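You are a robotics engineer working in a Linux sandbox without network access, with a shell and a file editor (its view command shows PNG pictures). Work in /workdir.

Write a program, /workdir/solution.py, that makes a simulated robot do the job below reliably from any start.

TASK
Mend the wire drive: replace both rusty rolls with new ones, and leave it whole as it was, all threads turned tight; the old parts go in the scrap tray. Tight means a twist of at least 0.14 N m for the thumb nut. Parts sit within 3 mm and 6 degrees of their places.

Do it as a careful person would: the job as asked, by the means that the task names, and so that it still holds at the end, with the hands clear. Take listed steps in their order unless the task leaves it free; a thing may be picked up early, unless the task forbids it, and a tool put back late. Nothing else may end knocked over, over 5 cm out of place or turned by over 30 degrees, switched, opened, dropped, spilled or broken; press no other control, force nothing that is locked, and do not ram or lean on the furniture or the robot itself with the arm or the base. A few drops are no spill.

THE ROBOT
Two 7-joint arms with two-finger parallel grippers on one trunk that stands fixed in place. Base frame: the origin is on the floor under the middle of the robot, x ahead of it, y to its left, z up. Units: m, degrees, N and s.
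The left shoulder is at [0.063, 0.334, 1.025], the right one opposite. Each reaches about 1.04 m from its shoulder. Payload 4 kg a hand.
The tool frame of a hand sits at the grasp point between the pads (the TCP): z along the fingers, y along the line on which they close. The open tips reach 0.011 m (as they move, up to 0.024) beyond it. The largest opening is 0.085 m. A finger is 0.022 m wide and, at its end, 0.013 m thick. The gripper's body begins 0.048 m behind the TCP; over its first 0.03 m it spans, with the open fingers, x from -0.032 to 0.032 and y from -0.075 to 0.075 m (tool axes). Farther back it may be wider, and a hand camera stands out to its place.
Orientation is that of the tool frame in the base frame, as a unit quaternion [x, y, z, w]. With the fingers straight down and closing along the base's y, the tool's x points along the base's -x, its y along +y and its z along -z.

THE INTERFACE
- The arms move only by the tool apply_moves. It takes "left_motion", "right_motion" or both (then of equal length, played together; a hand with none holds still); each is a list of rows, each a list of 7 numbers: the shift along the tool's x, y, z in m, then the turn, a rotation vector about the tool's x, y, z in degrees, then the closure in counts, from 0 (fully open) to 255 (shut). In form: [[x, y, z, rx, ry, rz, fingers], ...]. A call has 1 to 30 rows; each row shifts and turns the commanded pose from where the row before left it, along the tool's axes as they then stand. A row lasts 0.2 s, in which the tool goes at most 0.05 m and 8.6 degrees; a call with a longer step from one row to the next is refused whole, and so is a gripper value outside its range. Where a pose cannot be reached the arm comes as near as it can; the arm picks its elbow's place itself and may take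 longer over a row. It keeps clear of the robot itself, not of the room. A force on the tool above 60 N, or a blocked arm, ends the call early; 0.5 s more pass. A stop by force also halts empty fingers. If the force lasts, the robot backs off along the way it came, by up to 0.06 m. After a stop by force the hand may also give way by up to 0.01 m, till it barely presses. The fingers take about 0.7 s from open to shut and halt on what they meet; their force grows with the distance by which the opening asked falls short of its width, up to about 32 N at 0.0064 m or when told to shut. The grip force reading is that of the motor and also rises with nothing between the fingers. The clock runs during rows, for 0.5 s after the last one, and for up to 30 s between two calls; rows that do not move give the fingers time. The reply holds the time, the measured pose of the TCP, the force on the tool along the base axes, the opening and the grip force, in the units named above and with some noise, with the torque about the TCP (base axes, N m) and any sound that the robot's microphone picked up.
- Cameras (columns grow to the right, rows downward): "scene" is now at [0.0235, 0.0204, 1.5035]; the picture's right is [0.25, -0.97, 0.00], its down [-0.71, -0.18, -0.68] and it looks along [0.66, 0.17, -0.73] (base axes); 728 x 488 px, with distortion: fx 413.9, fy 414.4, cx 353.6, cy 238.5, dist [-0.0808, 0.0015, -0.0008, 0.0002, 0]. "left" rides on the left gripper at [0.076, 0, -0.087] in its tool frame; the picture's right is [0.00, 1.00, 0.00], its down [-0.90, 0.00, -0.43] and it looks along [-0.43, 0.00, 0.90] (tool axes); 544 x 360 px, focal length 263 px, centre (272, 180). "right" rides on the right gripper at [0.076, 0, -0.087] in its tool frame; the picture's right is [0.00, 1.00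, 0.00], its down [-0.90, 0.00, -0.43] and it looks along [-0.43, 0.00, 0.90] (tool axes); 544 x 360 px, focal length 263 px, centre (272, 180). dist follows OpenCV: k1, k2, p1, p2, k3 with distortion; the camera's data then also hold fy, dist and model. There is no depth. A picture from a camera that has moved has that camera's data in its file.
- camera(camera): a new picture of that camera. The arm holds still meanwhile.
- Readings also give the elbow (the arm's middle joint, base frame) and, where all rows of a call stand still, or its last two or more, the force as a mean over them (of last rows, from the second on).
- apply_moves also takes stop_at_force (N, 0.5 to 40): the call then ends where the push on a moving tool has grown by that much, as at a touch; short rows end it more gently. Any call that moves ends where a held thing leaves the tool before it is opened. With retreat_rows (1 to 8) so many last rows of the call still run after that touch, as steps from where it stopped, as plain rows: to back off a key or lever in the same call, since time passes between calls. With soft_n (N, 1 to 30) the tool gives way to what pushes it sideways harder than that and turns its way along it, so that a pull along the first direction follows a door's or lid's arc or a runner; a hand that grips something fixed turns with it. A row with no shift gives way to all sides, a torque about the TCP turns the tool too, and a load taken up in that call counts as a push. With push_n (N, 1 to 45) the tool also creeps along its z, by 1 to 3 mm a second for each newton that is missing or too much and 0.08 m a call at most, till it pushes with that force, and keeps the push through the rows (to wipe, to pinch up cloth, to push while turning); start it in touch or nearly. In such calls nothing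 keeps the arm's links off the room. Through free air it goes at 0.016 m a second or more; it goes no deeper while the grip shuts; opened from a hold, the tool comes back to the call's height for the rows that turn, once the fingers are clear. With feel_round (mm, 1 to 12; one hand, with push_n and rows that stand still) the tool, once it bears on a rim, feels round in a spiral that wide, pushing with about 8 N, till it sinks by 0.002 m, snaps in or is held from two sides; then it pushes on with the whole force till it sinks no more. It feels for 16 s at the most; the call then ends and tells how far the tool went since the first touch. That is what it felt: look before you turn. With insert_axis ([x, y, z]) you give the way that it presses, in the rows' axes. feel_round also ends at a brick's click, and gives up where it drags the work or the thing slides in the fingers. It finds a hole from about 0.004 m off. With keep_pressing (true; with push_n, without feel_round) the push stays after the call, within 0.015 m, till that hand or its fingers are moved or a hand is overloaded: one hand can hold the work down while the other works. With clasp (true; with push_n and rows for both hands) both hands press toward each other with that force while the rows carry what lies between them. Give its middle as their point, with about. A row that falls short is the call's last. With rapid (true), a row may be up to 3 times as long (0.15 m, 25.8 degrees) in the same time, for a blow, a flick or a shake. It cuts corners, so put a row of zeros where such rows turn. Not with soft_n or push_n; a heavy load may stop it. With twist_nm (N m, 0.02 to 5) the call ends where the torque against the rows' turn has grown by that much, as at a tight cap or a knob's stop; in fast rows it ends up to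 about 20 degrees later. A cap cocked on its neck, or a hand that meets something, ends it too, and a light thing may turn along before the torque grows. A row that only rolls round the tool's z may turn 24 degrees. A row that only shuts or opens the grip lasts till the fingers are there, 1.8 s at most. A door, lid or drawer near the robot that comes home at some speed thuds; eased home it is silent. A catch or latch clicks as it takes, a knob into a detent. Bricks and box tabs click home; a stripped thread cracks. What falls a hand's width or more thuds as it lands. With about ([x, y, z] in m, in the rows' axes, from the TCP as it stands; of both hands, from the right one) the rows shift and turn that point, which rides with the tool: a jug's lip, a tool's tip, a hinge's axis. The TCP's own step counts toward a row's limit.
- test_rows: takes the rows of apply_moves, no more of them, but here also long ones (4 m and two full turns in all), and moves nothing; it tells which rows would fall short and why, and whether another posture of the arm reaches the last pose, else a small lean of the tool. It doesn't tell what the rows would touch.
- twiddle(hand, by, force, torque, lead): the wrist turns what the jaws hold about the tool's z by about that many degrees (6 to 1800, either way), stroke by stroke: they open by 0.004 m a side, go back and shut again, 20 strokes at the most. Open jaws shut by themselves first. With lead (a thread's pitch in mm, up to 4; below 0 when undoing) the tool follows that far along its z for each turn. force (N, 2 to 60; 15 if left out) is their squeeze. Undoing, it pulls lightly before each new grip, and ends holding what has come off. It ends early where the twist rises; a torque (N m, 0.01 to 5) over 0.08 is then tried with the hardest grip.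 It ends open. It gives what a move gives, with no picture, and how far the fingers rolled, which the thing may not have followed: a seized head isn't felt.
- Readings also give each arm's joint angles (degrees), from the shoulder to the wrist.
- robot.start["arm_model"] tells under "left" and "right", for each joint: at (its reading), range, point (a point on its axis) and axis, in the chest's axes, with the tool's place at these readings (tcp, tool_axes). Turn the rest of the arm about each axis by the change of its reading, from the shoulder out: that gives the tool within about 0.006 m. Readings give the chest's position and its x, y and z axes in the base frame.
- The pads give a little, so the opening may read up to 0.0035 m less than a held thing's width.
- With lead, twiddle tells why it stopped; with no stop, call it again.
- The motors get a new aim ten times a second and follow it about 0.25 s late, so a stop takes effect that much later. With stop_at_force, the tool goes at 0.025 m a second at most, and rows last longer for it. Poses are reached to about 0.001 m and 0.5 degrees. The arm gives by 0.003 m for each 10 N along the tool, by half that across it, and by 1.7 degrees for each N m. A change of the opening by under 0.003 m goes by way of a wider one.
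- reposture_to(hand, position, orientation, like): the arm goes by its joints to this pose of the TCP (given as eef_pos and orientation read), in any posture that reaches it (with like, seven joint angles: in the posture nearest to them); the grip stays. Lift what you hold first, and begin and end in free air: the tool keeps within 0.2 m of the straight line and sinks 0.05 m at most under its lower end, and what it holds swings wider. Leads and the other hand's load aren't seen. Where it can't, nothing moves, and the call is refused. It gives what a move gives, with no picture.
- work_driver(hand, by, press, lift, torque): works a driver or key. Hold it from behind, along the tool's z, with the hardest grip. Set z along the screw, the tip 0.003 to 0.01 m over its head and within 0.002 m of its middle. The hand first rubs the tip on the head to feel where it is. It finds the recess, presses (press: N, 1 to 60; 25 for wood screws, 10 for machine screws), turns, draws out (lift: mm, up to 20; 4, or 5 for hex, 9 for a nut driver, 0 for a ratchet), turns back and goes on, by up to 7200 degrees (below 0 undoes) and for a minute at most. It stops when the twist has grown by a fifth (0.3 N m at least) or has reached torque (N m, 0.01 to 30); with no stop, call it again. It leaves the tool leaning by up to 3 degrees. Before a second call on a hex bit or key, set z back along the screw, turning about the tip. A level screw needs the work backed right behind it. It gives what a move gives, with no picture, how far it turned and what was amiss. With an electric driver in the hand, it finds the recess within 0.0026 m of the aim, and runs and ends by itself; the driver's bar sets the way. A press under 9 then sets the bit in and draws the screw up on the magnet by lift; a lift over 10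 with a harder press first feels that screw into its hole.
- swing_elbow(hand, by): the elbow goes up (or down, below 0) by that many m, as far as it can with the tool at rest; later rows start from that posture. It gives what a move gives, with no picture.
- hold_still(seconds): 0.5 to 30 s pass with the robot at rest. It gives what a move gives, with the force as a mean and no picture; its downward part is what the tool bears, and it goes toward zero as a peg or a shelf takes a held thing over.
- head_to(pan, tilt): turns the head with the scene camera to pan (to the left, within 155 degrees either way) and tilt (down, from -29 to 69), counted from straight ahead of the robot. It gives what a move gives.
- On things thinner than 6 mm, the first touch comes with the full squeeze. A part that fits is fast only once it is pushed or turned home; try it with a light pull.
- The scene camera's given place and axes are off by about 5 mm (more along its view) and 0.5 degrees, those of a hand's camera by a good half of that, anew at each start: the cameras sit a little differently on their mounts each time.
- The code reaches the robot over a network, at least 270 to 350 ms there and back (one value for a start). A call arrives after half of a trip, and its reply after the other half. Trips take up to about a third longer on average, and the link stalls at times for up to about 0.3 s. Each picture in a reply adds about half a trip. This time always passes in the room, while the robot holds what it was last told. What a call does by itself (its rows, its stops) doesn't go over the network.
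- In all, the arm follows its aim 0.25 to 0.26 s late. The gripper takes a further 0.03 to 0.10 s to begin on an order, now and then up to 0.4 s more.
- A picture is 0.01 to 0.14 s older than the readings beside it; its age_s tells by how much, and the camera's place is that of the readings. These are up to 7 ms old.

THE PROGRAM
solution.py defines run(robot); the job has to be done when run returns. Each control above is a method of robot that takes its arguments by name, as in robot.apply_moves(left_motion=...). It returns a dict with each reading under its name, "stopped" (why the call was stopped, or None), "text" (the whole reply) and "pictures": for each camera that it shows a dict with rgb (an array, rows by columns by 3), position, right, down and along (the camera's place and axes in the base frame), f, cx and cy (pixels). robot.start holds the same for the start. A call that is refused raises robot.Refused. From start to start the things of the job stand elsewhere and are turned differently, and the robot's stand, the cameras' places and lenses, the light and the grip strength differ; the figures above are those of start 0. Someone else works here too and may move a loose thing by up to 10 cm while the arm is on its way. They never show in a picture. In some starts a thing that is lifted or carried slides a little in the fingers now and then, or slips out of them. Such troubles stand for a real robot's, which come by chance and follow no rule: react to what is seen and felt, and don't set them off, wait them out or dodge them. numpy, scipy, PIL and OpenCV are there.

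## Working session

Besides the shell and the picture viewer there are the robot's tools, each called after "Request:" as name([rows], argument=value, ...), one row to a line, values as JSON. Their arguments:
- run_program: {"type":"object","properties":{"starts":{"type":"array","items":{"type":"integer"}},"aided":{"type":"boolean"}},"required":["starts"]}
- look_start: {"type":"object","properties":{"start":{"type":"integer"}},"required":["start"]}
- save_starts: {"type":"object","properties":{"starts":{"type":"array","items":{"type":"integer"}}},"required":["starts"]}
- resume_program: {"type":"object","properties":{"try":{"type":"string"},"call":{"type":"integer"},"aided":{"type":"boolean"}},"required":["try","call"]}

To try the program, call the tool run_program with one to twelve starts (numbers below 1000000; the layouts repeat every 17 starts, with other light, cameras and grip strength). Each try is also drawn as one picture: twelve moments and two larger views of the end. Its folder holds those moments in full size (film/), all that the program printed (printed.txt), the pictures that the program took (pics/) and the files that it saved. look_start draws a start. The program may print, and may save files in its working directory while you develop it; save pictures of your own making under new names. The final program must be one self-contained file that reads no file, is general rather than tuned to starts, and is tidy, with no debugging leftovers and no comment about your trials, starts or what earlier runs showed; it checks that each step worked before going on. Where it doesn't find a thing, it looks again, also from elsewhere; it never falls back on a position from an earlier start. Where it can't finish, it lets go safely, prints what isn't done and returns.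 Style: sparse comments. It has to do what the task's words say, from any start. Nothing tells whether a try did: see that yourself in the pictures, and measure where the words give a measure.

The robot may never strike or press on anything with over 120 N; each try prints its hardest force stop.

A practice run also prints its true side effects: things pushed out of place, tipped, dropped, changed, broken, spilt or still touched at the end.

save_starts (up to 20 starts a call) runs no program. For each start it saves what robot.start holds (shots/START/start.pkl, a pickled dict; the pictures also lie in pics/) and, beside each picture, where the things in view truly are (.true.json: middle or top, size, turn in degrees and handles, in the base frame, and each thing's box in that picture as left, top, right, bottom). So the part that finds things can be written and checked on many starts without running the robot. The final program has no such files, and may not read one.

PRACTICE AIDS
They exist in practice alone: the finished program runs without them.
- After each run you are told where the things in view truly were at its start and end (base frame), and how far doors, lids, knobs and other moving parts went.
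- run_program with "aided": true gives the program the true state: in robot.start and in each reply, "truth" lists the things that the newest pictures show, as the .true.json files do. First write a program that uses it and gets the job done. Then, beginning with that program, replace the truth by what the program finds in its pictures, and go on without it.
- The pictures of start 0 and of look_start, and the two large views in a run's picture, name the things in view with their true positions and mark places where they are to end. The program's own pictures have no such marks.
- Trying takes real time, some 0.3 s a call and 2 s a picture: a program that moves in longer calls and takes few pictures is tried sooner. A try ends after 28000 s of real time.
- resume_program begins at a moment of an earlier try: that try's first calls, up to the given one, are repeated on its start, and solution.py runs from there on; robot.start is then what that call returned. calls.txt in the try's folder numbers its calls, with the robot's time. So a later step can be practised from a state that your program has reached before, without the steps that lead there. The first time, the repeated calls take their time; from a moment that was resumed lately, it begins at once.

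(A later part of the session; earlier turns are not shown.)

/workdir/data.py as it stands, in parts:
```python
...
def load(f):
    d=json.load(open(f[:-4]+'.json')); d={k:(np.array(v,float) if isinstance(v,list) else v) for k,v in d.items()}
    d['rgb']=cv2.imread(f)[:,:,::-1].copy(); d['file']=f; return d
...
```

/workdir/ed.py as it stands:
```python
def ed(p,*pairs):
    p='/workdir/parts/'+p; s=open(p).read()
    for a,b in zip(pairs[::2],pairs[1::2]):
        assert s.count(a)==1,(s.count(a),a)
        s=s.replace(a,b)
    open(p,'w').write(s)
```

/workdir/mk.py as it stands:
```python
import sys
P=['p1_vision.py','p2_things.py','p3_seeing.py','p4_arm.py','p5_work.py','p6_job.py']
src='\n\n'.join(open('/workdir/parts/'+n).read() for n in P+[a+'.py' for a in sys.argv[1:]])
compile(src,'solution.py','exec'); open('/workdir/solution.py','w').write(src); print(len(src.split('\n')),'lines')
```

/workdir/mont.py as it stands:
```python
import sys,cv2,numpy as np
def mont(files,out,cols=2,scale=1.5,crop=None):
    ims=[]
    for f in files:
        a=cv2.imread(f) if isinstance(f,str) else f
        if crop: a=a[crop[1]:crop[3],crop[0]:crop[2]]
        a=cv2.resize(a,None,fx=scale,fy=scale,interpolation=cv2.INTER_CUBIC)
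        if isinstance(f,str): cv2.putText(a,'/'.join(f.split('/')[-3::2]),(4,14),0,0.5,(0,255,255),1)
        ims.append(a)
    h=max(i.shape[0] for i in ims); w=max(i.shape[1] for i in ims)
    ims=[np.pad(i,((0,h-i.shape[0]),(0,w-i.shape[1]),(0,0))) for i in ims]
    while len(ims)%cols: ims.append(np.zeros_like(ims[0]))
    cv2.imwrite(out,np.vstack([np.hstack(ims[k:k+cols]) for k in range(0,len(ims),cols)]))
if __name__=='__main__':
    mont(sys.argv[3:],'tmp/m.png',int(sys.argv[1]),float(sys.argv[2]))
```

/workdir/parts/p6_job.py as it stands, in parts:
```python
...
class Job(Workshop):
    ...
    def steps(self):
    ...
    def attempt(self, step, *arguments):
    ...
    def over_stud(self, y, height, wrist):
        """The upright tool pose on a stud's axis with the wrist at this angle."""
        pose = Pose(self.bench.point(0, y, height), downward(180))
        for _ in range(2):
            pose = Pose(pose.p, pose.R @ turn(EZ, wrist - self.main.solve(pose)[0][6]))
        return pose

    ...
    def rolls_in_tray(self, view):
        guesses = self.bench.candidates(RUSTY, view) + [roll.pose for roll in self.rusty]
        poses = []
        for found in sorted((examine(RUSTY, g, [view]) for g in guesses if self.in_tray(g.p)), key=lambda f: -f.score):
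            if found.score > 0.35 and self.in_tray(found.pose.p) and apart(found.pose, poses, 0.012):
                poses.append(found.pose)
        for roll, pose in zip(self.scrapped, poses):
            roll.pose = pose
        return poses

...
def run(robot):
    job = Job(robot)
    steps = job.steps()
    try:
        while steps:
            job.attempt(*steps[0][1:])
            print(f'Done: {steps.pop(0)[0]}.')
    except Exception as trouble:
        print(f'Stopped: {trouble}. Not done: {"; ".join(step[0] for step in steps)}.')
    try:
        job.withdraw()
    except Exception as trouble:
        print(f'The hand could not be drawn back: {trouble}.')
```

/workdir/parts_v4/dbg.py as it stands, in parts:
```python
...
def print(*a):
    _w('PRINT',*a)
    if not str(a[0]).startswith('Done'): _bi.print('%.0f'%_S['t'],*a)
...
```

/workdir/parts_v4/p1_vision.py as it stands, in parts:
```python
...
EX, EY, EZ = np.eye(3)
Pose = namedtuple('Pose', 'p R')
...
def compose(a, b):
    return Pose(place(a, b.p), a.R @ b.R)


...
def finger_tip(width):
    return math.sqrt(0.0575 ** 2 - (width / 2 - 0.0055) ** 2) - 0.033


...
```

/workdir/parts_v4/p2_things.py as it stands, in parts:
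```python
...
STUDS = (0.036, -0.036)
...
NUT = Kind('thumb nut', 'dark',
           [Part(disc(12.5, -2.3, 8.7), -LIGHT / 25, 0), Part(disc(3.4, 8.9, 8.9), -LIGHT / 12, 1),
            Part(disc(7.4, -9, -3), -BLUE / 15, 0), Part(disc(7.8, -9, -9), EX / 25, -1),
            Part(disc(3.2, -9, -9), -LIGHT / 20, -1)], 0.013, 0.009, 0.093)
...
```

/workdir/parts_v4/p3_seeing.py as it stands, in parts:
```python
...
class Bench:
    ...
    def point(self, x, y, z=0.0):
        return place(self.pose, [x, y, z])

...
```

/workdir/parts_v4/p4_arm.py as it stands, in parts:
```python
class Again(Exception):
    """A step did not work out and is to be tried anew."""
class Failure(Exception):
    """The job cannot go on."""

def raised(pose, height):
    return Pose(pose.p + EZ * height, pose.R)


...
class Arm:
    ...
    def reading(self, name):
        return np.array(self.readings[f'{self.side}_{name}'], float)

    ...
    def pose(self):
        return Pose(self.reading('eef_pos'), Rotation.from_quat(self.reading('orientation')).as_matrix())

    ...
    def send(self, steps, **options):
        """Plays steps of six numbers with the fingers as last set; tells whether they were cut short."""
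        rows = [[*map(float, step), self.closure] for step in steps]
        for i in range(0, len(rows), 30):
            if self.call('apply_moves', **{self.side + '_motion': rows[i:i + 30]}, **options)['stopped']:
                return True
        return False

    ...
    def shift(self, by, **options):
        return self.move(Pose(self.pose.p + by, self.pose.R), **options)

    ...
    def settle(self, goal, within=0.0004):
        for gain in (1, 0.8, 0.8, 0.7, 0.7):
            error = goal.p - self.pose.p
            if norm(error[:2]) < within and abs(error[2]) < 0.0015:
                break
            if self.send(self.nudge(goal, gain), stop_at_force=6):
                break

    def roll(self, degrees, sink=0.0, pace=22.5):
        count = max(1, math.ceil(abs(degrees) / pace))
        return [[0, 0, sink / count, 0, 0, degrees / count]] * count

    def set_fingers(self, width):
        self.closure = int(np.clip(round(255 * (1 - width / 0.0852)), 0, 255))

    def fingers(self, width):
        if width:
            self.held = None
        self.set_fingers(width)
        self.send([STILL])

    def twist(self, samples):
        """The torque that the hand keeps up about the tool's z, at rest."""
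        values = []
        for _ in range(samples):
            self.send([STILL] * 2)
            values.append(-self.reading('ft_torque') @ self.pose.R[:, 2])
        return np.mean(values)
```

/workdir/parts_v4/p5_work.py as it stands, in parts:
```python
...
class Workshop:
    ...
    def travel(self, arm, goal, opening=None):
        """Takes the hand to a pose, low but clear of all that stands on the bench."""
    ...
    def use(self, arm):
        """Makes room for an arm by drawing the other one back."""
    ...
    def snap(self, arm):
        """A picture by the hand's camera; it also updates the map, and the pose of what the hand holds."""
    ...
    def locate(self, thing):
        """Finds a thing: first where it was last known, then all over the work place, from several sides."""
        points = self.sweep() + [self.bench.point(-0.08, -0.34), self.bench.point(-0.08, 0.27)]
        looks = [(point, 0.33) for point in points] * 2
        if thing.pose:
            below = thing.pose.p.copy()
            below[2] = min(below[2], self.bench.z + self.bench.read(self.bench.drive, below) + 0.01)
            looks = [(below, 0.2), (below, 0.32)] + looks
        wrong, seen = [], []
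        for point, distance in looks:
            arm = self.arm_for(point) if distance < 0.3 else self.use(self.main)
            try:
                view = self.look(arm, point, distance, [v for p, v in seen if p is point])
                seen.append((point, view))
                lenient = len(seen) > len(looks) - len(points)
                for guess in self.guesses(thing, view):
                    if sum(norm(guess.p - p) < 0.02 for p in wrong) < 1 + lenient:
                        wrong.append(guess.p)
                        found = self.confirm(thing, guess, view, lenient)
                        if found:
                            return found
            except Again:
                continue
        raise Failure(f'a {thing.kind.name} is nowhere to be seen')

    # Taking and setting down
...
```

View /workdir/runs/024_start518/film.png

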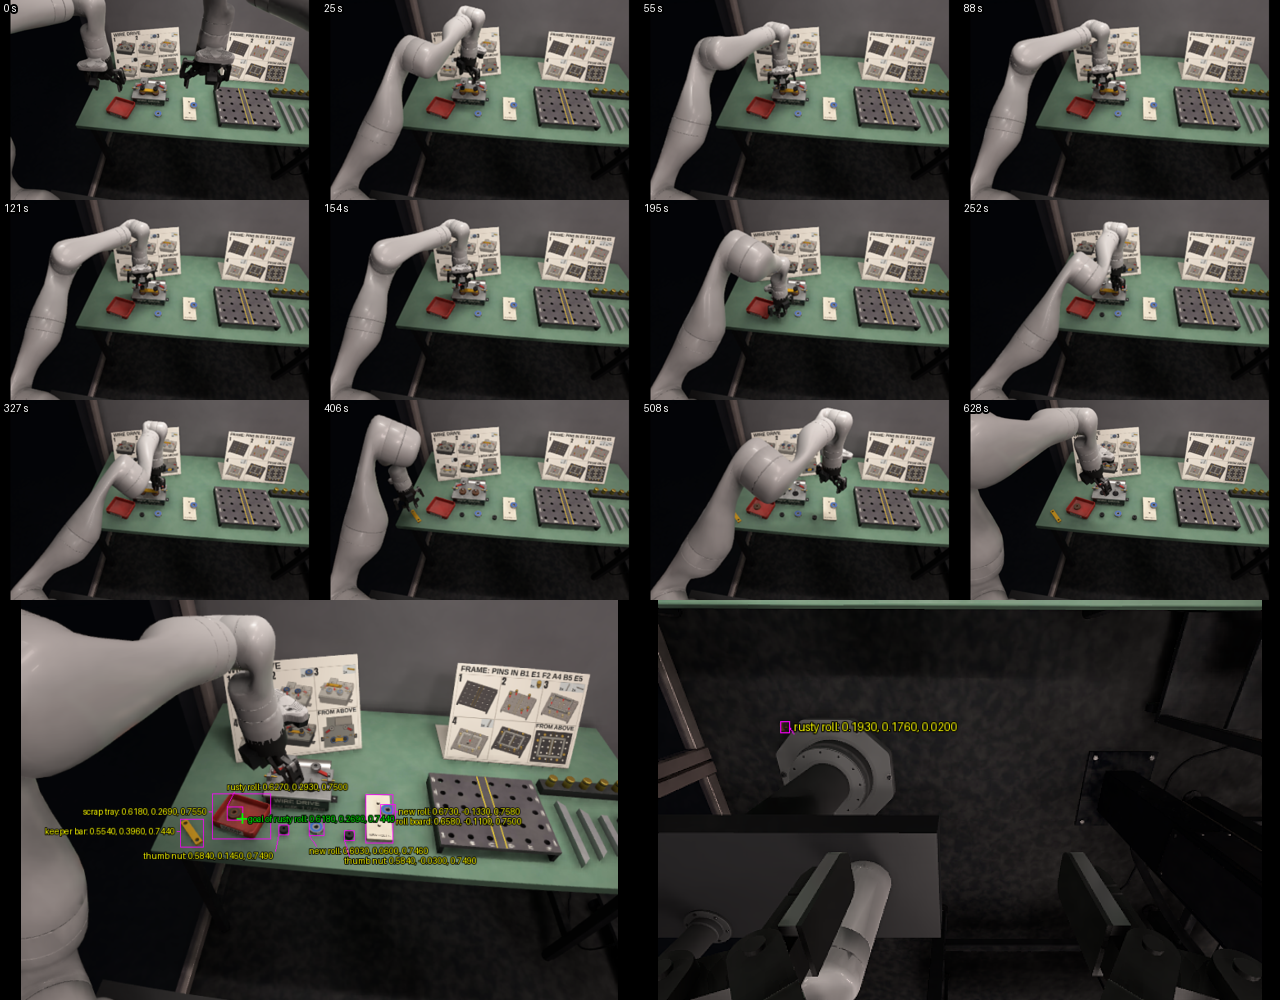

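```bash
cd /workdir && P=runs/024_start518 && python3 mont.py 3 0.8 $P/pics/{196,199,204,211,220,226}_left.png; sed -n 178,192p $P/calls.txt | tr '\n' ';'; echo; for n in 196 199 204 211 220 226; do cat $P/pics/${n}_left.json; echo; done
```

```text
178 463.3 s apply_moves;179 465.1 s apply_moves;180 467.4 s apply_moves;181 469.8 s apply_moves;182 470.1 s camera;183 475.2 s apply_moves;184 476.4 s apply_moves;185 477.9 s apply_moves;186 480.2 s apply_moves;187 480.6 s camera;188 483.9 s apply_moves;189 484.2 s camera;190 491.1 s apply_moves;191 491.5 s camera;192 496.9 s apply_moves;
{"position": [0.6785, 0.0685, 0.9355], "right": [-0.9655, 0.2602, 0.0053], "down": [0.2151, 0.7865, 0.5789], "along": [0.1465, 0.56, -0.8155], "f": 262.6, "cx": 272.0, "cy": 180.0, "age_s": 0.09}
{"position": [0.6513, 0.3828, 0.8899], "right": [0.964, -0.2657, 0.0021], "down": [-0.2148, -0.7746, 0.5948], "along": [-0.1565, -0.5738, -0.8039], "f": 262.6, "cx": 272.0, "cy": 180.0, "age_s": 0.093}
{"position": [0.6502, 0.3837, 0.8938], "right": [0.9639, -0.2661, 0.0025], "down": [-0.2153, -0.7742, 0.5952], "along": [-0.1565, -0.5743, -0.8035], "f": 262.6, "cx": 272.0, "cy": 180.0, "age_s": 0.062}
{"position": [0.7183, 0.0282, 0.9789], "right": [-0.9655, -0.2607, 0.0045], "down": [-0.2503, 0.9317, 0.2635], "along": [-0.0728, 0.2532, -0.9646], "f": 262.6, "cx": 272.0, "cy": 180.0, "age_s": 0.071}
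{"position": [0.7202, 0.0284, 0.9606], "right": [-0.9673, -0.2537, -0.001], "down": [-0.2449, 0.933, 0.2637], "along": [-0.066, 0.2553, -0.9646], "f": 262.6, "cx": 272.0, "cy": 180.0, "age_s": 0.081}
{"position": [0.6378, 0.2775, 0.9683], "right": [-0.017, -0.9986, 0.0494], "down": [-0.9602, 0.0301, 0.2776], "along": [-0.2787, -0.0428, -0.9595], "f": 262.6, "cx": 272.0, "cy": 180.0, "age_s": 0.075}
```

View /workdir/tmp/m.png

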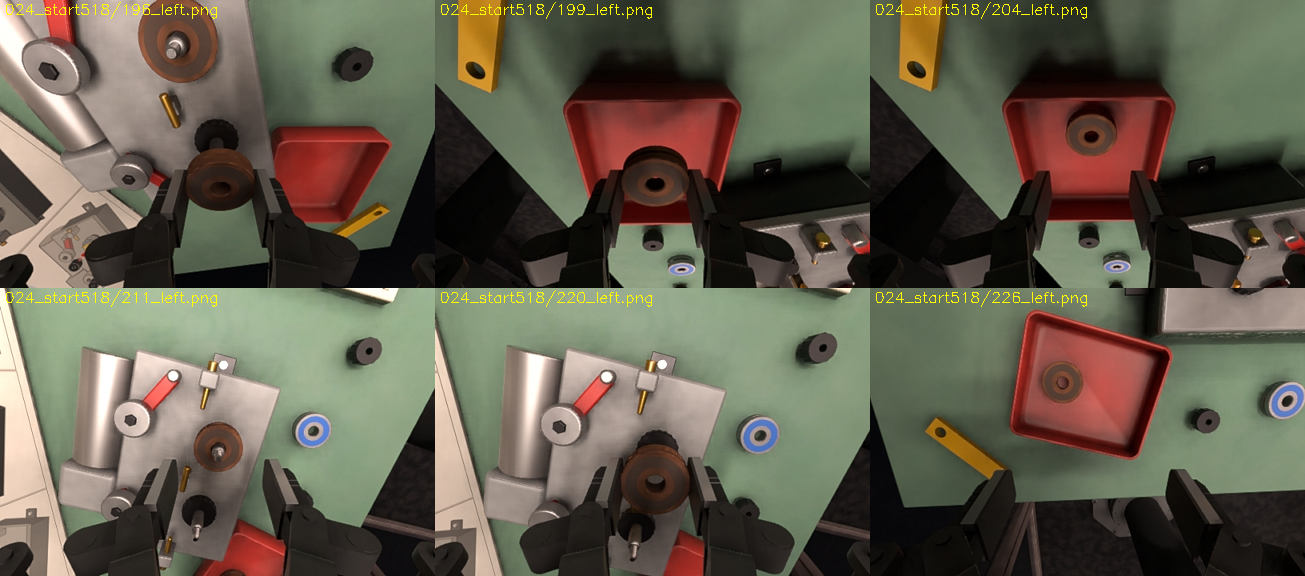

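```bash
cd /workdir && P=runs/024_start522 && ls $P/pics | grep png | tr '\n' ' '; echo; F=$(ls $P/pics/*.png | sed -n 25,36p); python3 mont.py 4 0.6 $F
```

```text
000_left.png 000_right.png 000_scene.png 005_left.png 008_left.png 010_left.png 013_left.png 015_left.png 018_left.png 020_left.png 023_left.png 090_left.png 092_left.png 098_left.png 156_left.png 158_left.png 163_left.png 167_left.png 169_left.png 171_left.png 179_left.png 181_left.png 186_left.png 189_left.png 192_left.png 194_left.png 199_left.png 206_left.png 208_left.png 210_left.png 212_left.png 214_left.png 222_left.png 224_left.png 229_left.png 232_left.png 234_left.png 236_left.png 241_left.png 244_left.png 249_left.png 251_left.png 253_left.png 255_left.png 264_left.png 266_left.png 268_left.png 273_left.png 276_left.png 281_left.png 283_left.png 285_left.png 287_left.png 294_left.png 296_left.png 301_left.png 303_left.png 305_left.png 308_left.png 313_left.png 315_left.png 323_left.png 325_left.png 328_left.png 330_left.png 337_left.png 339_left.png 390_left.png 392_left.png 394_left.png 396_left.png 402_left.png 404_left.png 461_left.png 463_left.png 465_left.png 467_left.png 
```

View /workdir/tmp/m.png

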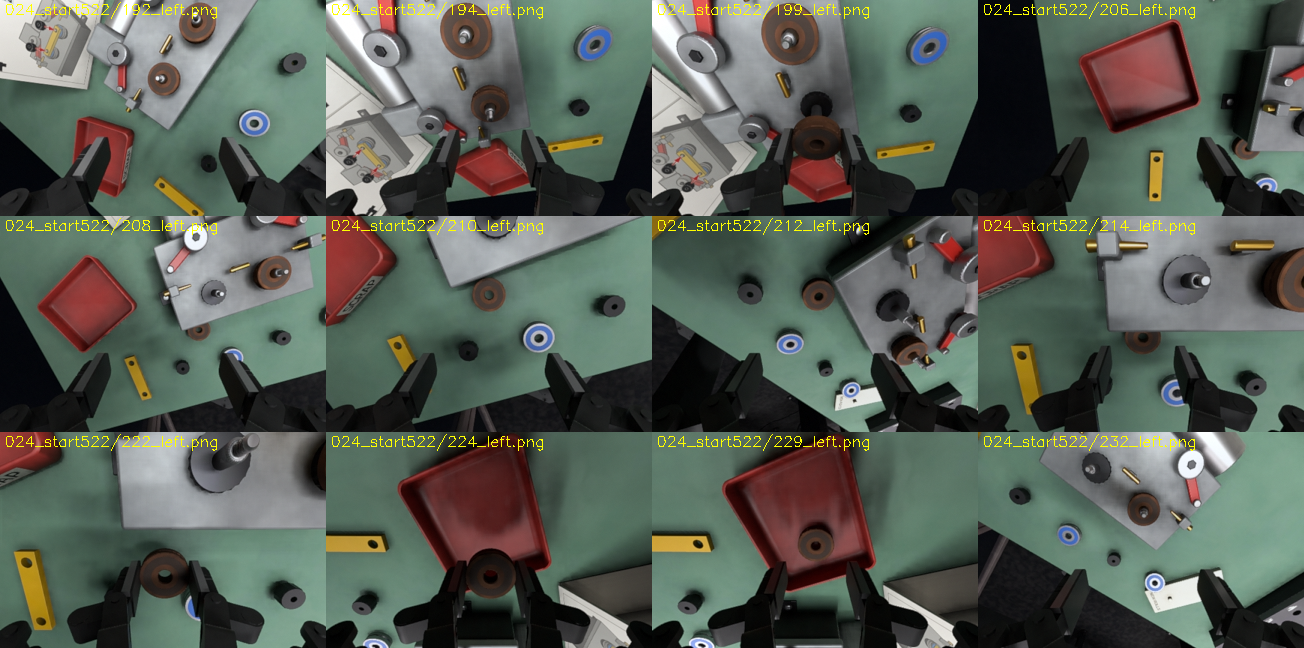

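```bash
cd /workdir && cp solution.py tmp/solution_024.py && python3 - <<'EOF'
import glob,json
P='runs/024_start512'
cams=[l.split() for l in open(P+'/calls.txt') if 'camera' in l]
pics=sorted(f for f in glob.glob(P+'/pics/*.json') if '/000_' not in f)
for c,f in list(zip(cams,pics))[18:34]:
    print(c[0],c[1],f.split('/')[-1],json.load(open(f))['position'])
EOF
```

```text
145 391.7 179_left.json [0.6043, -0.1264, 0.9049]
150 399.0 185_left.json [0.6057, -0.1267, 0.9058]
153 404.6 188_left.json [0.7434, 0.1244, 1.0043]
155 409.7 190_left.json [0.6915, 0.2091, 1.0038]
157 413.1 192_left.json [0.7191, 0.2126, 0.978]
163 422.4 199_left.json [0.7207, 0.2126, 0.9616]
165 426.4 201_left.json [0.6477, 0.3667, 0.9207]
170 433.9 206_left.json [0.6428, 0.3704, 0.9186]
172 439.4 208_left.json [0.753, 0.0997, 1.0029]
174 443.8 211_left.json [0.6808, 0.0282, 1.0018]
176 447.2 213_left.json [0.7192, 0.0269, 0.977]
182 456.8 219_left.json [0.7191, 0.0262, 0.9628]
184 463.6 221_left.json [0.6176, 0.3451, 0.9105]
189 471.2 227_left.json [0.616, 0.3435, 0.9088]
191 477.2 229_left.json [0.5554, -0.1122, 0.9436]
193 481.9 231_left.json [0.4941, -0.1953, 0.9289]
```

```bash
cd /workdir && cat > solution.py <<'EOF'
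def run(robot):
    print(robot.start['right_eef_pos'], robot.start['left_eef_pos'], robot.start['left_grip_width'])
    r = robot.apply_moves(left_motion=[[0, 0, -0.01, 0, 0, 0, 255]] * 2)
    print(r['left_eef_pos'])
    r = robot.apply_moves(left_motion=[[0, 0, 0, 0, 0, 0, 100]] * 6)
    print(r['text'])
    robot.apply_moves(left_motion=[[0, 0, -0.02, 0, 0, 0, 100]] * 3)
    robot.camera(camera='left')
EOF
```

```text
(no output)
```

Request:
resume_program(try="024_start512", call=165)

```text
start 512: the program ran to its end; ended at 424 s after 4 calls; force stops 0; side effects: none; picture: runs/025_start512/film.png
truly, at the start (base frame, m): new roll middle [0.538, -0.125, 0.746], turned 42.0 degrees; new roll middle [0.602, 0.095, 0.746], turned -124.0 degrees; keeper bar middle [0.704, 0.12, 0.819], turned -90.0 degrees; thumb nut middle [0.704, 0.156, 0.833], turned -90.0 degrees; thumb nut middle [0.704, 0.084, 0.833], turned -90.0 degrees; rusty roll middle [0.704, 0.156, 0.809], turned -90.0 degrees; rusty roll middle [0.704, 0.084, 0.809], turned -90.0 degrees; scrap top [0.605, 0.293, 0.744], turned -111.0 degrees; scrap tray middle [0.605, 0.293, 0.755], turned -111.0 degrees; roll board middle [0.701, -0.095, 0.75], turned -90.0 degrees
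truly, at the end (base frame, m): new roll middle [0.538, -0.125, 0.746], turned 42.0 degrees; new roll middle [0.602, 0.095, 0.746], turned -124.0 degrees; keeper bar middle [0.566, -0.06, 0.744], turned -60.0 degrees; thumb nut middle [0.582, 0.167, 0.749], turned 59.0 degrees; thumb nut middle [0.583, 0.007, 0.749], turned 45.0 degrees; rusty roll middle [0.615, 0.314, 0.75], turned -108.0 degrees; rusty roll middle [0.704, 0.084, 0.809], turned -90.0 degrees; scrap top [0.605, 0.293, 0.744], turned -111.0 degrees; scrap tray middle [0.605, 0.293, 0.755], turned -111.0 degrees; roll board middle [0.701, -0.095, 0.75], turned -90.0 degrees
[0.3445, -0.5005, 1.0699] [0.6168, 0.3158, 0.8214] 0.0387
[0.6139, 0.3133, 0.8412]
time_s: 421.7
left_eef_pos: [0.614, 0.3134, 0.8411]
left_orientation: [0.864, 0.497, 0.074, -0.045]
left_force: [0.3, 0.2, 0.0]
left_mean force: [-0.04, -0.03, 0.06]
left_ft_torque: [-0.02, -0.02, 0.0]
left_grip_width: 0.0522
left_finger_force: 0.1
left_joint angles: [30.8, 47.6, 43.0, 86.3, -27.4, 52.9, -43.5]
left_elbow: [0.3313, 0.178, 1.3034]
right_eef_pos: [0.3446, -0.5005, 1.0699]
right_orientation: [1.0, -0.001, -0.002, -0.001]
right_force: [0.1, 0.5, -1.2]
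right_mean force: [-0.2, 0.05, 0.17]
right_ft_torque: [-0.01, -0.01, 0.01]
right_grip_width: 0.0853
right_finger_force: 0.1
right_joint angles: [-25.4, 3.3, 6.1, 98.7, -0.3, 78.2, 31.4]
right_elbow: [0.0791, -0.3437, 1.4432]
left joints allow a turn about the tool's z of: [280.0, -160.0]
chest position: [0.0, -0.0002, 1.025]
chest axes: [[1.0, 0.0, 0.0], [0.0, 1.0, 0.0], [0.0, 0.0, 1.0]]
head pan, tilt: [11.5, 50.0]
```

```bash
cd /workdir && sed -i 's/\[\[0, 0, -0.01, 0, 0, 0, 255\]\] \* 2/[[0, 0, -0.01, 0, 0, 0, 255]] * 6/; s/print(r\[.text.\])/print([l for l in r["text"].split("\\n") if "sound" in l or "thud" in l])/' solution.py && cat solution.py
```

```text
def run(robot):
    print(robot.start['right_eef_pos'], robot.start['left_eef_pos'], robot.start['left_grip_width'])
    r = robot.apply_moves(left_motion=[[0, 0, -0.01, 0, 0, 0, 255]] * 6)
    print(r['left_eef_pos'])
    r = robot.apply_moves(left_motion=[[0, 0, 0, 0, 0, 0, 100]] * 6)
    print([l for l in r["text"].split("\n") if "sound" in l or "thud" in l])
    robot.apply_moves(left_motion=[[0, 0, -0.02, 0, 0, 0, 100]] * 3)
    robot.camera(camera='left')
```

Request:
resume_program(try="024_start512", call=165)

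```text
start 512: the program ran to its end; ended at 425 s after 4 calls; force stops 0; side effects: none; picture: runs/026_start512/film.png
truly, at the start (base frame, m): new roll middle [0.538, -0.125, 0.746], turned 42.0 degrees; new roll middle [0.602, 0.095, 0.746], turned -124.0 degrees; keeper bar middle [0.704, 0.12, 0.819], turned -90.0 degrees; thumb nut middle [0.704, 0.156, 0.833], turned -90.0 degrees; thumb nut middle [0.704, 0.084, 0.833], turned -90.0 degrees; rusty roll middle [0.704, 0.156, 0.809], turned -90.0 degrees; rusty roll middle [0.704, 0.084, 0.809], turned -90.0 degrees; scrap top [0.605, 0.293, 0.744], turned -111.0 degrees; scrap tray middle [0.605, 0.293, 0.755], turned -111.0 degrees; roll board middle [0.701, -0.095, 0.75], turned -90.0 degrees
truly, at the end (base frame, m): new roll middle [0.538, -0.125, 0.746], turned 42.0 degrees; new roll middle [0.602, 0.095, 0.746], turned -124.0 degrees; keeper bar middle [0.566, -0.06, 0.744], turned -60.0 degrees; thumb nut middle [0.582, 0.167, 0.749], turned 59.0 degrees; thumb nut middle [0.583, 0.007, 0.749], turned 45.0 degrees; rusty roll middle [0.609, 0.31, 0.75], turned -108.0 degrees; rusty roll middle [0.704, 0.084, 0.809], turned -90.0 degrees; scrap top [0.605, 0.293, 0.744], turned -111.0 degrees; scrap tray middle [0.605, 0.293, 0.755], turned -111.0 degrees; roll board middle [0.701, -0.095, 0.75], turned -90.0 degrees
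[0.3449, -0.5006, 1.0699] [0.6167, 0.3157, 0.8211] 0.0389
[0.6108, 0.3077, 0.8798]
['heard: thud']
```

```bash
cd /workdir && python3 - <<'EOF'
from ed import ed
ed('p4_arm.py',
'''def raised(pose, height):''','''class Lost(Failure):
    pass


def raised(pose, height):''')
ed('p5_work.py',
'''        raise Failure(f'a {thing.kind.name} is nowhere to be seen')
''','''        thing.pose = None
        raise Lost(f'a {thing.kind.name} is nowhere to be seen')
''')
ed('p6_job.py',
'''[roll.pose for roll in self.rusty]''','''[roll.pose for roll in self.rusty if roll.pose]''',
'''    steps = job.steps()
    try:
        while steps:
            job.attempt(*steps[0][1:])
            print(f'Done: {steps.pop(0)[0]}.')
''','''    steps, put_off = job.steps(), []
    try:
        while steps:
            name, step, *arguments = steps[0]
            try:
                job.attempt(step, *arguments)
                print(f'Done: {name}.')
            except Lost as trouble:
                if step != job.scrap or arguments[0].stud is not None or name in put_off:
                    raise
                print(f'Put off till the drive is whole, as {trouble}: {name}.')
                put_off.append(name)
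                steps.insert(-1, steps[0])
            steps.pop(0)
''')
EOF
python3 mk.py && grep -n '.\{121,\}' solution.py; sed -n '/^def run/,$p' solution.py
```

```text
1705 lines
def run(robot):
    job = Job(robot)
    steps, put_off = job.steps(), []
    try:
        while steps:
            name, step, *arguments = steps[0]
            try:
                job.attempt(step, *arguments)
                print(f'Done: {name}.')
            except Lost as trouble:
                if step != job.scrap or arguments[0].stud is not None or name in put_off:
                    raise
                print(f'Put off till the drive is whole, as {trouble}: {name}.')
                put_off.append(name)
                steps.insert(-1, steps[0])
            steps.pop(0)
    except Exception as trouble:
        print(f'Stopped: {trouble}. Not done: {"; ".join(step[0] for step in steps)}.')
    try:
        job.withdraw()
    except Exception as trouble:
        print(f'The hand could not be drawn back: {trouble}.')
```

Request:
run_program(starts=[518])

```text
start 518: the program ran to its end; ended at 1137 s after 508 calls; force stops 0; side effects: none; picture: runs/027_start518/film.png
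truly, at the start (base frame, m): new roll middle [0.673, -0.133, 0.758], turned -174.0 degrees; new roll middle [0.603, 0.06, 0.746], turned 39.0 degrees; keeper bar middle [0.704, 0.12, 0.819], turned -90.0 degrees; thumb nut middle [0.704, 0.156, 0.833], turned -90.0 degrees; thumb nut middle [0.704, 0.084, 0.833], turned -90.0 degrees; rusty roll middle [0.704, 0.156, 0.809], turned -90.0 degrees; rusty roll middle [0.704, 0.084, 0.809], turned -90.0 degrees; scrap top [0.619, 0.268, 0.744], turned -105.0 degrees; scrap tray middle [0.619, 0.268, 0.755], turned -105.0 degrees; roll board middle [0.658, -0.11, 0.75], turned -89.0 degrees
truly, at the end (base frame, m): new roll middle [0.704, 0.085, 0.809], turned 21.0 degrees; new roll middle [0.704, 0.155, 0.809], turned -51.0 degrees; keeper bar middle [0.703, 0.119, 0.819], turned -90.0 degrees; thumb nut middle [0.704, 0.156, 0.833], turned -165.0 degrees; thumb nut middle [0.704, 0.084, 0.833], turned -122.0 degrees; rusty roll middle [0.624, 0.295, 0.75], turned 90.0 degrees; rusty roll middle [0.611, 0.242, 0.75], turned -105.0 degrees; scrap top [0.619, 0.268, 0.744], turned -105.0 degrees; scrap tray middle [0.619, 0.268, 0.755], turned -105.0 degrees; roll board middle [0.658, -0.11, 0.75], turned -89.0 degrees
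Done: find the drive.
Done: measure the drive.
Done: look over the bench.
Done: take the left thumb nut off.
Done: take the right thumb nut off.
Trying again: the keeper bar slipped out.
Done: take the keeper bar off.
Done: put the left rusty roll in the scrap tray.
Done: put the right rusty roll in the scrap tray.
Done: fit the left new roll.
Done: fit the right new roll.
Done: put the keeper bar back.
The thumb nut took a twist of 0.18 N m.
Done: screw the left thumb nut on tight.
The thumb nut took a twist of 0.20 N m.
Done: screw the right thumb nut on tight.
Done: check the work.
```

```bash
cd /workdir && cat > parts/lose.py <<'EOF'
_lift = Job.lift
def _lose(self, arm, thing):
    _lift(self, arm, thing)
    if thing is self.rusty[0] and not getattr(self, 'gone', 0):
        self.gone = 1
        before = compose(arm.pose, thing.grip)
        self.travel(arm, Pose(self.bench.point(-0.28, 0, 0.15), arm.pose.R))
        arm.fingers(0.07)
        arm.fingers(0)
        self.travel(arm, Pose(self.bench.point(-0.05, 0, 0.15), arm.pose.R))
        thing.pose = before
        raise Again('the rusty roll slipped out')
Job.lift = _lose
EOF
python3 mk.py lose
```

```text
1720 lines
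```

Request:
run_program(starts=[512], aided=true)

```text
start 512: the program ran to its end; ended at 1174 s after 489 calls; force stops 0; side effects: wd worn0 on the floor; wd worn0 was dropped, not set down; picture: runs/028_start512/film.png
truly, at the start (base frame, m): new roll middle [0.538, -0.125, 0.746], turned 42.0 degrees; new roll middle [0.602, 0.095, 0.746], turned -124.0 degrees; keeper bar middle [0.704, 0.12, 0.819], turned -90.0 degrees; thumb nut middle [0.704, 0.156, 0.833], turned -90.0 degrees; thumb nut middle [0.704, 0.084, 0.833], turned -90.0 degrees; rusty roll middle [0.704, 0.156, 0.809], turned -90.0 degrees; rusty roll middle [0.704, 0.084, 0.809], turned -90.0 degrees; scrap top [0.605, 0.293, 0.744], turned -111.0 degrees; scrap tray middle [0.605, 0.293, 0.755], turned -111.0 degrees; roll board middle [0.701, -0.095, 0.75], turned -90.0 degrees
truly, at the end (base frame, m): new roll middle [0.704, 0.156, 0.809], turned 57.0 degrees; new roll middle [0.705, 0.084, 0.809], turned 145.0 degrees; keeper bar middle [0.704, 0.12, 0.819], turned -91.0 degrees; thumb nut middle [0.704, 0.156, 0.833], turned -178.0 degrees; thumb nut middle [0.704, 0.084, 0.833], turned -99.0 degrees; rusty roll middle [0.398, 0.127, 0.006], turned -99.0 degrees; rusty roll middle [0.596, 0.268, 0.75], turned 45.0 degrees; scrap top [0.605, 0.293, 0.744], turned -111.0 degrees; scrap tray middle [0.605, 0.293, 0.755], turned -111.0 degrees; roll board middle [0.701, -0.095, 0.75], turned -90.0 degrees
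Done: find the drive.
Done: measure the drive.
Done: look over the bench.
Done: take the left thumb nut off.
Done: take the right thumb nut off.
Done: take the keeper bar off.
Trying again: the rusty roll slipped out.
Put off till the drive is whole, as a rusty roll is nowhere to be seen: put the left rusty roll in the scrap tray.
Done: put the right rusty roll in the scrap tray.
Done: fit the left new roll.
Done: fit the right new roll.
Done: put the keeper bar back.
The thumb nut took a twist of 0.40 N m.
Done: screw the left thumb nut on tight.
The thumb nut took a twist of 0.18 N m.
Done: screw the right thumb nut on tight.
Stopped: a rusty roll is nowhere to be seen. Not done: put the left rusty roll in the scrap tray; check the work.
```

```bash
cd /workdir && python3 mk.py; grep -l -i 'crack' runs/*/printed.txt | head; ls runs | cut -c1-3 | uniq -c | tr '\n' ' '; echo; python3 - <<'EOF'
L=[l.split() for l in open('/workdir/runs/028_start512/calls.txt')]
t=0;out=[]
for n,s,_,name in L:
    s=float(s); out.append(f'{n}:{s-t:.1f}{"c" if name=="camera" else ""}'); t=s
print(' '.join(out[300:440]))
EOF
grep -h -i 'twist\|torque' runs/00[1-6]*/printed.txt | head -20
```

```text
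1705 lines
      1 002       1 003       1 004       4 005       2 006       1 007       6 008       1 009       6 010       6 011       2 012      12 013      12 014      10 015       8 016       8 017       2 018      12 019       8 020       8 021       4 022      12 023      12 024       1 025       1 026       1 027       1 028 
301:4.7 302:0.4c 303:3.6 304:0.4c 305:2.3 306:1.7 307:1.5 308:2.0 309:0.4c 310:4.9 311:0.4c 312:1.6 313:1.1 314:1.0 315:1.2 316:1.0 317:1.3 318:1.4 319:7.2 320:1.6 321:1.6 322:1.7 323:5.7 324:1.1 325:1.3 326:5.7 327:5.9 328:1.1 329:1.5 330:5.7 331:6.1 332:1.1 333:1.2 334:5.8 335:6.1 336:1.0 337:1.4 338:5.9 339:6.2 340:1.1 341:1.4 342:6.5 343:6.8 344:1.0 345:1.4 346:6.9 347:6.4 348:1.0 349:1.4 350:3.6 351:1.0 352:1.3 353:1.2 354:1.1 355:1.2 356:1.3 357:1.1 358:1.3 359:1.2 360:1.3 361:1.2 362:1.3 363:1.0 364:1.2 365:1.5 366:1.1 367:1.3 368:1.4 369:3.5 370:1.2 371:1.2 372:1.1 373:1.0 374:1.3 375:1.2 376:1.3 377:1.2 378:1.3 379:1.3 380:2.2 381:0.3c 382:5.9 383:0.3c 384:4.7 385:0.4c 386:2.9 387:0.3c 388:2.4 389:1.1 390:1.0 391:1.1 392:1.1 393:1.0 394:1.7 395:1.4 396:2.1 397:0.4c 398:7.2 399:0.4c 400:1.6 401:1.1 402:1.1 403:1.1 404:1.0 405:1.2 406:1.3 407:7.3 408:1.6 409:1.6 410:1.6 411:5.8 412:1.1 413:1.5 414:5.9 415:6.3 416:1.0 417:1.4 418:5.8 419:6.4 420:1.1 421:1.4 422:5.9 423:6.7 424:1.0 425:1.3 426:5.8 427:6.6 428:1.3 429:1.5 430:5.9 431:6.2 432:1.0 433:1.3 434:7.6 435:7.2 436:1.2 437:1.5 438:3.4 439:1.1 440:1.3
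left_ft_torque: [-0.03, 0.0, 0.0]
right_ft_torque: [0.05, 0.01, -0.04]
dict_keys(['stopped', 'text', 'time_s', 'left_eef_pos', 'left_orientation', 'left_force', 'left_ft_torque', 'left_grip_width', 'left_finger_force', 'left_joint angles', 'left_elbow', 'right_eef_pos', 'right_orientation', 'right_force', 'right_ft_torque', 'right_grip_width', 'right_finger_force', 'right_joint angles', 'right_elbow', "left joints allow a turn about the tool's z of", 'chest position', 'chest axes', 'head pan, tilt', 'truth', 'pictures']) dict_keys([])
left_ft_torque: [-0.01, 0.0, 0.02]
right_ft_torque: [0.0, 0.0, -0.01]
left_ft_torque: [-0.03, 0.03, -0.05]
right_ft_torque: [-0.01, 0.02, 0.01]
left_ft_torque: [-0.02, 0.01, 0.0]
right_ft_torque: [0.01, -0.01, 0.01]
# repost time_s: 4.0 | eef_pos: [0.7044, 0.206, 0.9494] | orientation: [0.708, 0.706, 0.001, -0.002] | force: [-0.4, 0.4, 0.7] | ft_torque: [0.0, -0.01, 0.0] | grip_width: 0.0852 | finger_force: 0.0 | joint angles: [11.2, 54.4, 1.0, 37.4, -0.7, 88.2, -100.4]
#  time_s: 5.4 | eef_pos: [0.7033, 0.2068, 0.8805] | orientation: [0.708, 0.706, -0.002, 0.003] | force: [0.3, 0.7, -0.1] | ft_torque: [-0.03, -0.01, 0.02] | grip_width: 0.0419 | finger_force: 0.0 | joint angles: [11.0, 55.7, 1.1, 47.5, -1.2, 76.6, -100.0] | left joints allow a turn about the tool's z of: [300.0, -80.0]
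#  time_s: 7.1 | eef_pos: [0.7047, 0.2059, 0.8515] | orientation: [0.705, 0.71, 0.0, -0.001] | force: [0.7, -0.6, -0.9] | ft_torque: [-0.02, -0.03, 0.0] | grip_width: 0.0419 | finger_force: 0.1 | joint angles: [11.4, 57.5, 1.5, 49.0, -1.2, 73.5, -100.7] | left joints allow a turn about the tool's z of: [300.0, -90.0]
# twiddle time_s: 70.2 | eef_pos: [0.7037, 0.2064, 0.8537] | orientation: [0.169, 0.986, -0.007, -0.002] | force: [0.7, 0.2, 0.2] | mean force: [-0.13, 0.07, 0.12] | ft_torque: [0.03, -0.01, 0.02] | grip_width: 0.039 | finger_force: 0.2 | joint angles: [19.4, 58.5, 25.3, 49.4, -22.8, 76.2, -160.3] | fingers rolled: -611.0 | strokes: 5
# twiddle time_s: 141.9 | eef_pos: [0.7041, 0.2061, 0.856] | orientation: [0.17, 0.985, -0.003, -0.001] | force: [0.0, 0.1, -1.3] | mean force: [0.15, -0.09, -0.07] | ft_torque: [0.05, 0.0, 0.03] | grip_width: 0.039 | finger_force: 0.0 | joint angles: [21.2, 58.9, 29.8, 49.4, -26.3, 77.1, -158.6] | fingers rolled: -720.0 | strokes: 5
# twiddle time_s: 211.4 | eef_pos: [0.704, 0.2057, 0.8593] | orientation: [0.175, 0.985, 0.003, 0.001] | force: [-0.2, 0.8, -0.6] | mean force: [-0.08, 0.12, -0.25] | ft_torque: [-0.03, 0.03, -0.05] | grip_width: 0.039 | finger_force: 0.2 | joint angles: [22.1, 58.6, 31.2, 49.9, -26.7, 76.9, -158.1] | fingers rolled: -720.0 | strokes: 5
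# twiddle time_s: 231.0 | eef_pos: [0.7031, 0.2052, 0.8645] | orientation: [0.175, 0.984, 0.003, 0.001] | force: [0.4, 0.7, -0.7] | ft_torque: [0.01, 0.01, 0.0] | grip_width: 0.0259 | finger_force: 31.9 | joint angles: [22.2, 58.2, 31.3, 49.7, -26.6, 77.4, -158.1] | fingers rolled: -180.0 | strokes: 2 | stopped: it has come off its thread and is still held
#  time_s: 233.3 | eef_pos: [0.7026, 0.2055, 0.9035] | orientation: [0.175, 0.984, 0.003, 0.001] | force: [-0.1, 0.5, -0.9] | ft_torque: [0.01, 0.0, 0.03] | grip_width: 0.0259 | finger_force: 32.5 | joint angles: [21.7, 56.4, 31.8, 46.1, -25.8, 82.5, -159.1] | left joints allow a turn about the tool's z of: [360.0, -20.0]
#  err [-0.1 -0.3 -1.5] [-0.  -0.2  0.2] time_s: 234.0 | eef_pos: [0.5599, 0.0997, 0.8985] | force: [-0.2, -0.3, 0.2] | ft_torque: [0.03, 0.01, 0.03] | grip_width: 0.0261 | finger_force: 31.8 | joint angles: [34.2, 40.1, 17.2, 77.3, -12.1, 64.3, -105.8]
#  err [ 0.  -1.9 -1.5] [-0.  -0.   0.4] time_s: 235.6 | eef_pos: [0.56, 0.0981, 0.7785] | force: [-0.6, -0.4, -0.2] | ft_torque: [-0.02, 0.0, -0.01] | grip_width: 0.0261 | finger_force: 31.7 | joint angles: [33.3, 49.6, 15.2, 83.5, -15.3, 48.8, -103.5]
# down err [0. 0. 0.] [0. 0. 0.] time_s: 237.8 | eef_pos: [0.5604, 0.0982, 0.7695] | force: [-0.5, 0.3, 1.0] | ft_torque: [0.04, -0.01, 0.02] | grip_width: 0.0261 | finger_force: 32.3 | joint angles: [33.2, 50.5, 15.0, 83.6, -15.6, 47.9, -103.3] | stopped in row 1 (left hand): the force on the tool changed by as much as was asked; the commanded pose now lies on the row's line, as far along as the tool got
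```

```bash
cd /workdir && cat > solution.py <<'EOF'
def run(robot):
    def go(rows, **k):
        r = robot.apply_moves(left_motion=rows, **k)
        heard = [l for l in r['text'].split('\n') if 'heard' in l]
        if heard: print(heard)
        return r
    go([[0,0,0,0,0,0,145]]); go([[0,0,0,0,0,-20,145]]*3)
    for back in (0, 37, 44, 51, 41, 47):
        go([[0,0,0,0,0,0,145]]); go([[0,0,0,0,0,-back/3,145]]*3); go([[0,0,0,0,0,0,255]])
        out=[]
        for i in range(14):
            r = go([[0,0,0,0,0,3,255]]+[[0,0,0,0,0,0,255]]*2)
            out.append(r['left_ft_torque'][2])
        print(back, r['left_finger_force'], out)
    r = robot.twiddle(hand='left', by=120, force=60, torque=1.5, lead=1)
    print([l for l in r['text'].split('\n') if 'heard' in l or 'stopp' in l or 'roll' in l or 'twist' in l])
    go([[0,0,-0.02,0,0,0,100]]*3)
    robot.camera(camera='left')
EOF
```

```text
(no output)
```

Request:
resume_program(try="028_start512", call=378)

```text
start 512: the program ran to its end; ended at 1035 s after 107 calls; force stops 0; side effects: wd worn0 on the floor; wd worn0 was dropped, not set down; picture: runs/029_start512/film.png
truly, at the start (base frame, m): new roll middle [0.538, -0.125, 0.746], turned 42.0 degrees; new roll middle [0.602, 0.095, 0.746], turned -124.0 degrees; keeper bar middle [0.704, 0.12, 0.819], turned -90.0 degrees; thumb nut middle [0.704, 0.156, 0.833], turned -90.0 degrees; thumb nut middle [0.704, 0.084, 0.833], turned -90.0 degrees; rusty roll middle [0.704, 0.156, 0.809], turned -90.0 degrees; rusty roll middle [0.704, 0.084, 0.809], turned -90.0 degrees; scrap top [0.605, 0.293, 0.744], turned -111.0 degrees; scrap tray middle [0.605, 0.293, 0.755], turned -111.0 degrees; roll board middle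 [0.701, -0.095, 0.75], turned -90.0 degrees
truly, at the end (base frame, m): new roll middle [0.704, 0.156, 0.809], turned 58.0 degrees; new roll middle [0.602, 0.095, 0.746], turned -124.0 degrees; keeper bar middle [0.567, -0.058, 0.744], turned -60.0 degrees; thumb nut middle [0.584, 0.167, 0.749], turned 60.0 degrees; thumb nut middle [0.585, 0.007, 0.749], turned 46.0 degrees; rusty roll middle [0.413, 0.116, 0.006], turned -102.0 degrees; rusty roll middle [0.596, 0.269, 0.75], turned 45.0 degrees; scrap top [0.605, 0.293, 0.744], turned -111.0 degrees; scrap tray middle [0.605, 0.293, 0.755], turned -111.0 degrees; roll board middle [0.701, -0.095, 0.75], turned -90.0 degrees; leaflet middle [1.052, 0.081, 0.873], turned -95.0 degrees
0 36.2 [0.14, 0.14, 0.09, 0.11, 0.12, 0.05, 0.12, 0.16, 0.21, 0.12, 0.13, 0.11, 0.12, 0.11]
37 36.9 [0.14, 0.1, 0.11, 0.1, 0.1, 0.07, 0.15, 0.19, 0.13, 0.14, 0.06, 0.14, 0.11, 0.1]
44 36.8 [0.16, 0.09, 0.07, 0.1, 0.08, 0.15, 0.16, 0.16, 0.17, 0.11, 0.16, 0.14, 0.12, 0.12]
51 36.7 [0.17, 0.12, 0.1, 0.15, 0.13, 0.09, 0.11, 0.17, 0.15, 0.14, 0.13, 0.11, 0.12, 0.1]
41 36.5 [0.17, 0.13, 0.12, 0.08, 0.09, 0.08, 0.15, 0.18, 0.12, 0.15, 0.15, 0.15, 0.12, 0.09]
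47 36.9 [0.14, 0.1, 0.12, 0.12, 0.07, 0.07, 0.14, 0.11, 0.15, 0.12, 0.08, 0.16, 0.15, 0.13]
['fingers rolled: 120.0']
```

```bash
cd /workdir && python3 mk.py
```

```text
1705 lines
```

```bash
cd /workdir && cat > parts/t_strip.py <<'EOF'
def _over(self):
    arm = self.use(self.main); y = STUDS[0]
    call = arm.call
    def heard(name, **k):
        r = call(name, **k)
        for l in r['text'].split('\n'):
            if 'heard' in l or name == 'twiddle' and ('stop' in l or 'roll' in l or 'twist' in l): print(l)
        return r
    arm.call = heard
    grasp = self.over_stud(y, NUT.seat + finger_tip(0.025) - 0.005, -120)
    self.travel(arm, raised(grasp, 0.025), 0.037)
    arm.settle(raised(grasp, 0.022), 0.0006)
    arm.shift(EZ * (grasp.p[2] - arm.pose.p[2]), stop_at_force=5)
    for k in range(4):
        arm.fingers(0); out = []
        for i in range(12):
            arm.send(arm.roll(3)); out.append(round(float(arm.twist(1)), 2))
        print('width', arm.width, arm.reading('finger_force'), out)
        arm.fingers(0.037); arm.send(arm.roll(7))
    arm.call('twiddle', hand=arm.side, by=90, force=60, torque=1.5, lead=1)
    arm.set_fingers(0.045); arm.shift(EZ * 0.05); self.snap(arm)
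Job.steps = lambda self: [('find', self.find_bench), ('measure', self.measure), ('over', _over, self)]
EOF
python3 mk.py t_strip
```

```text
1729 lines
```

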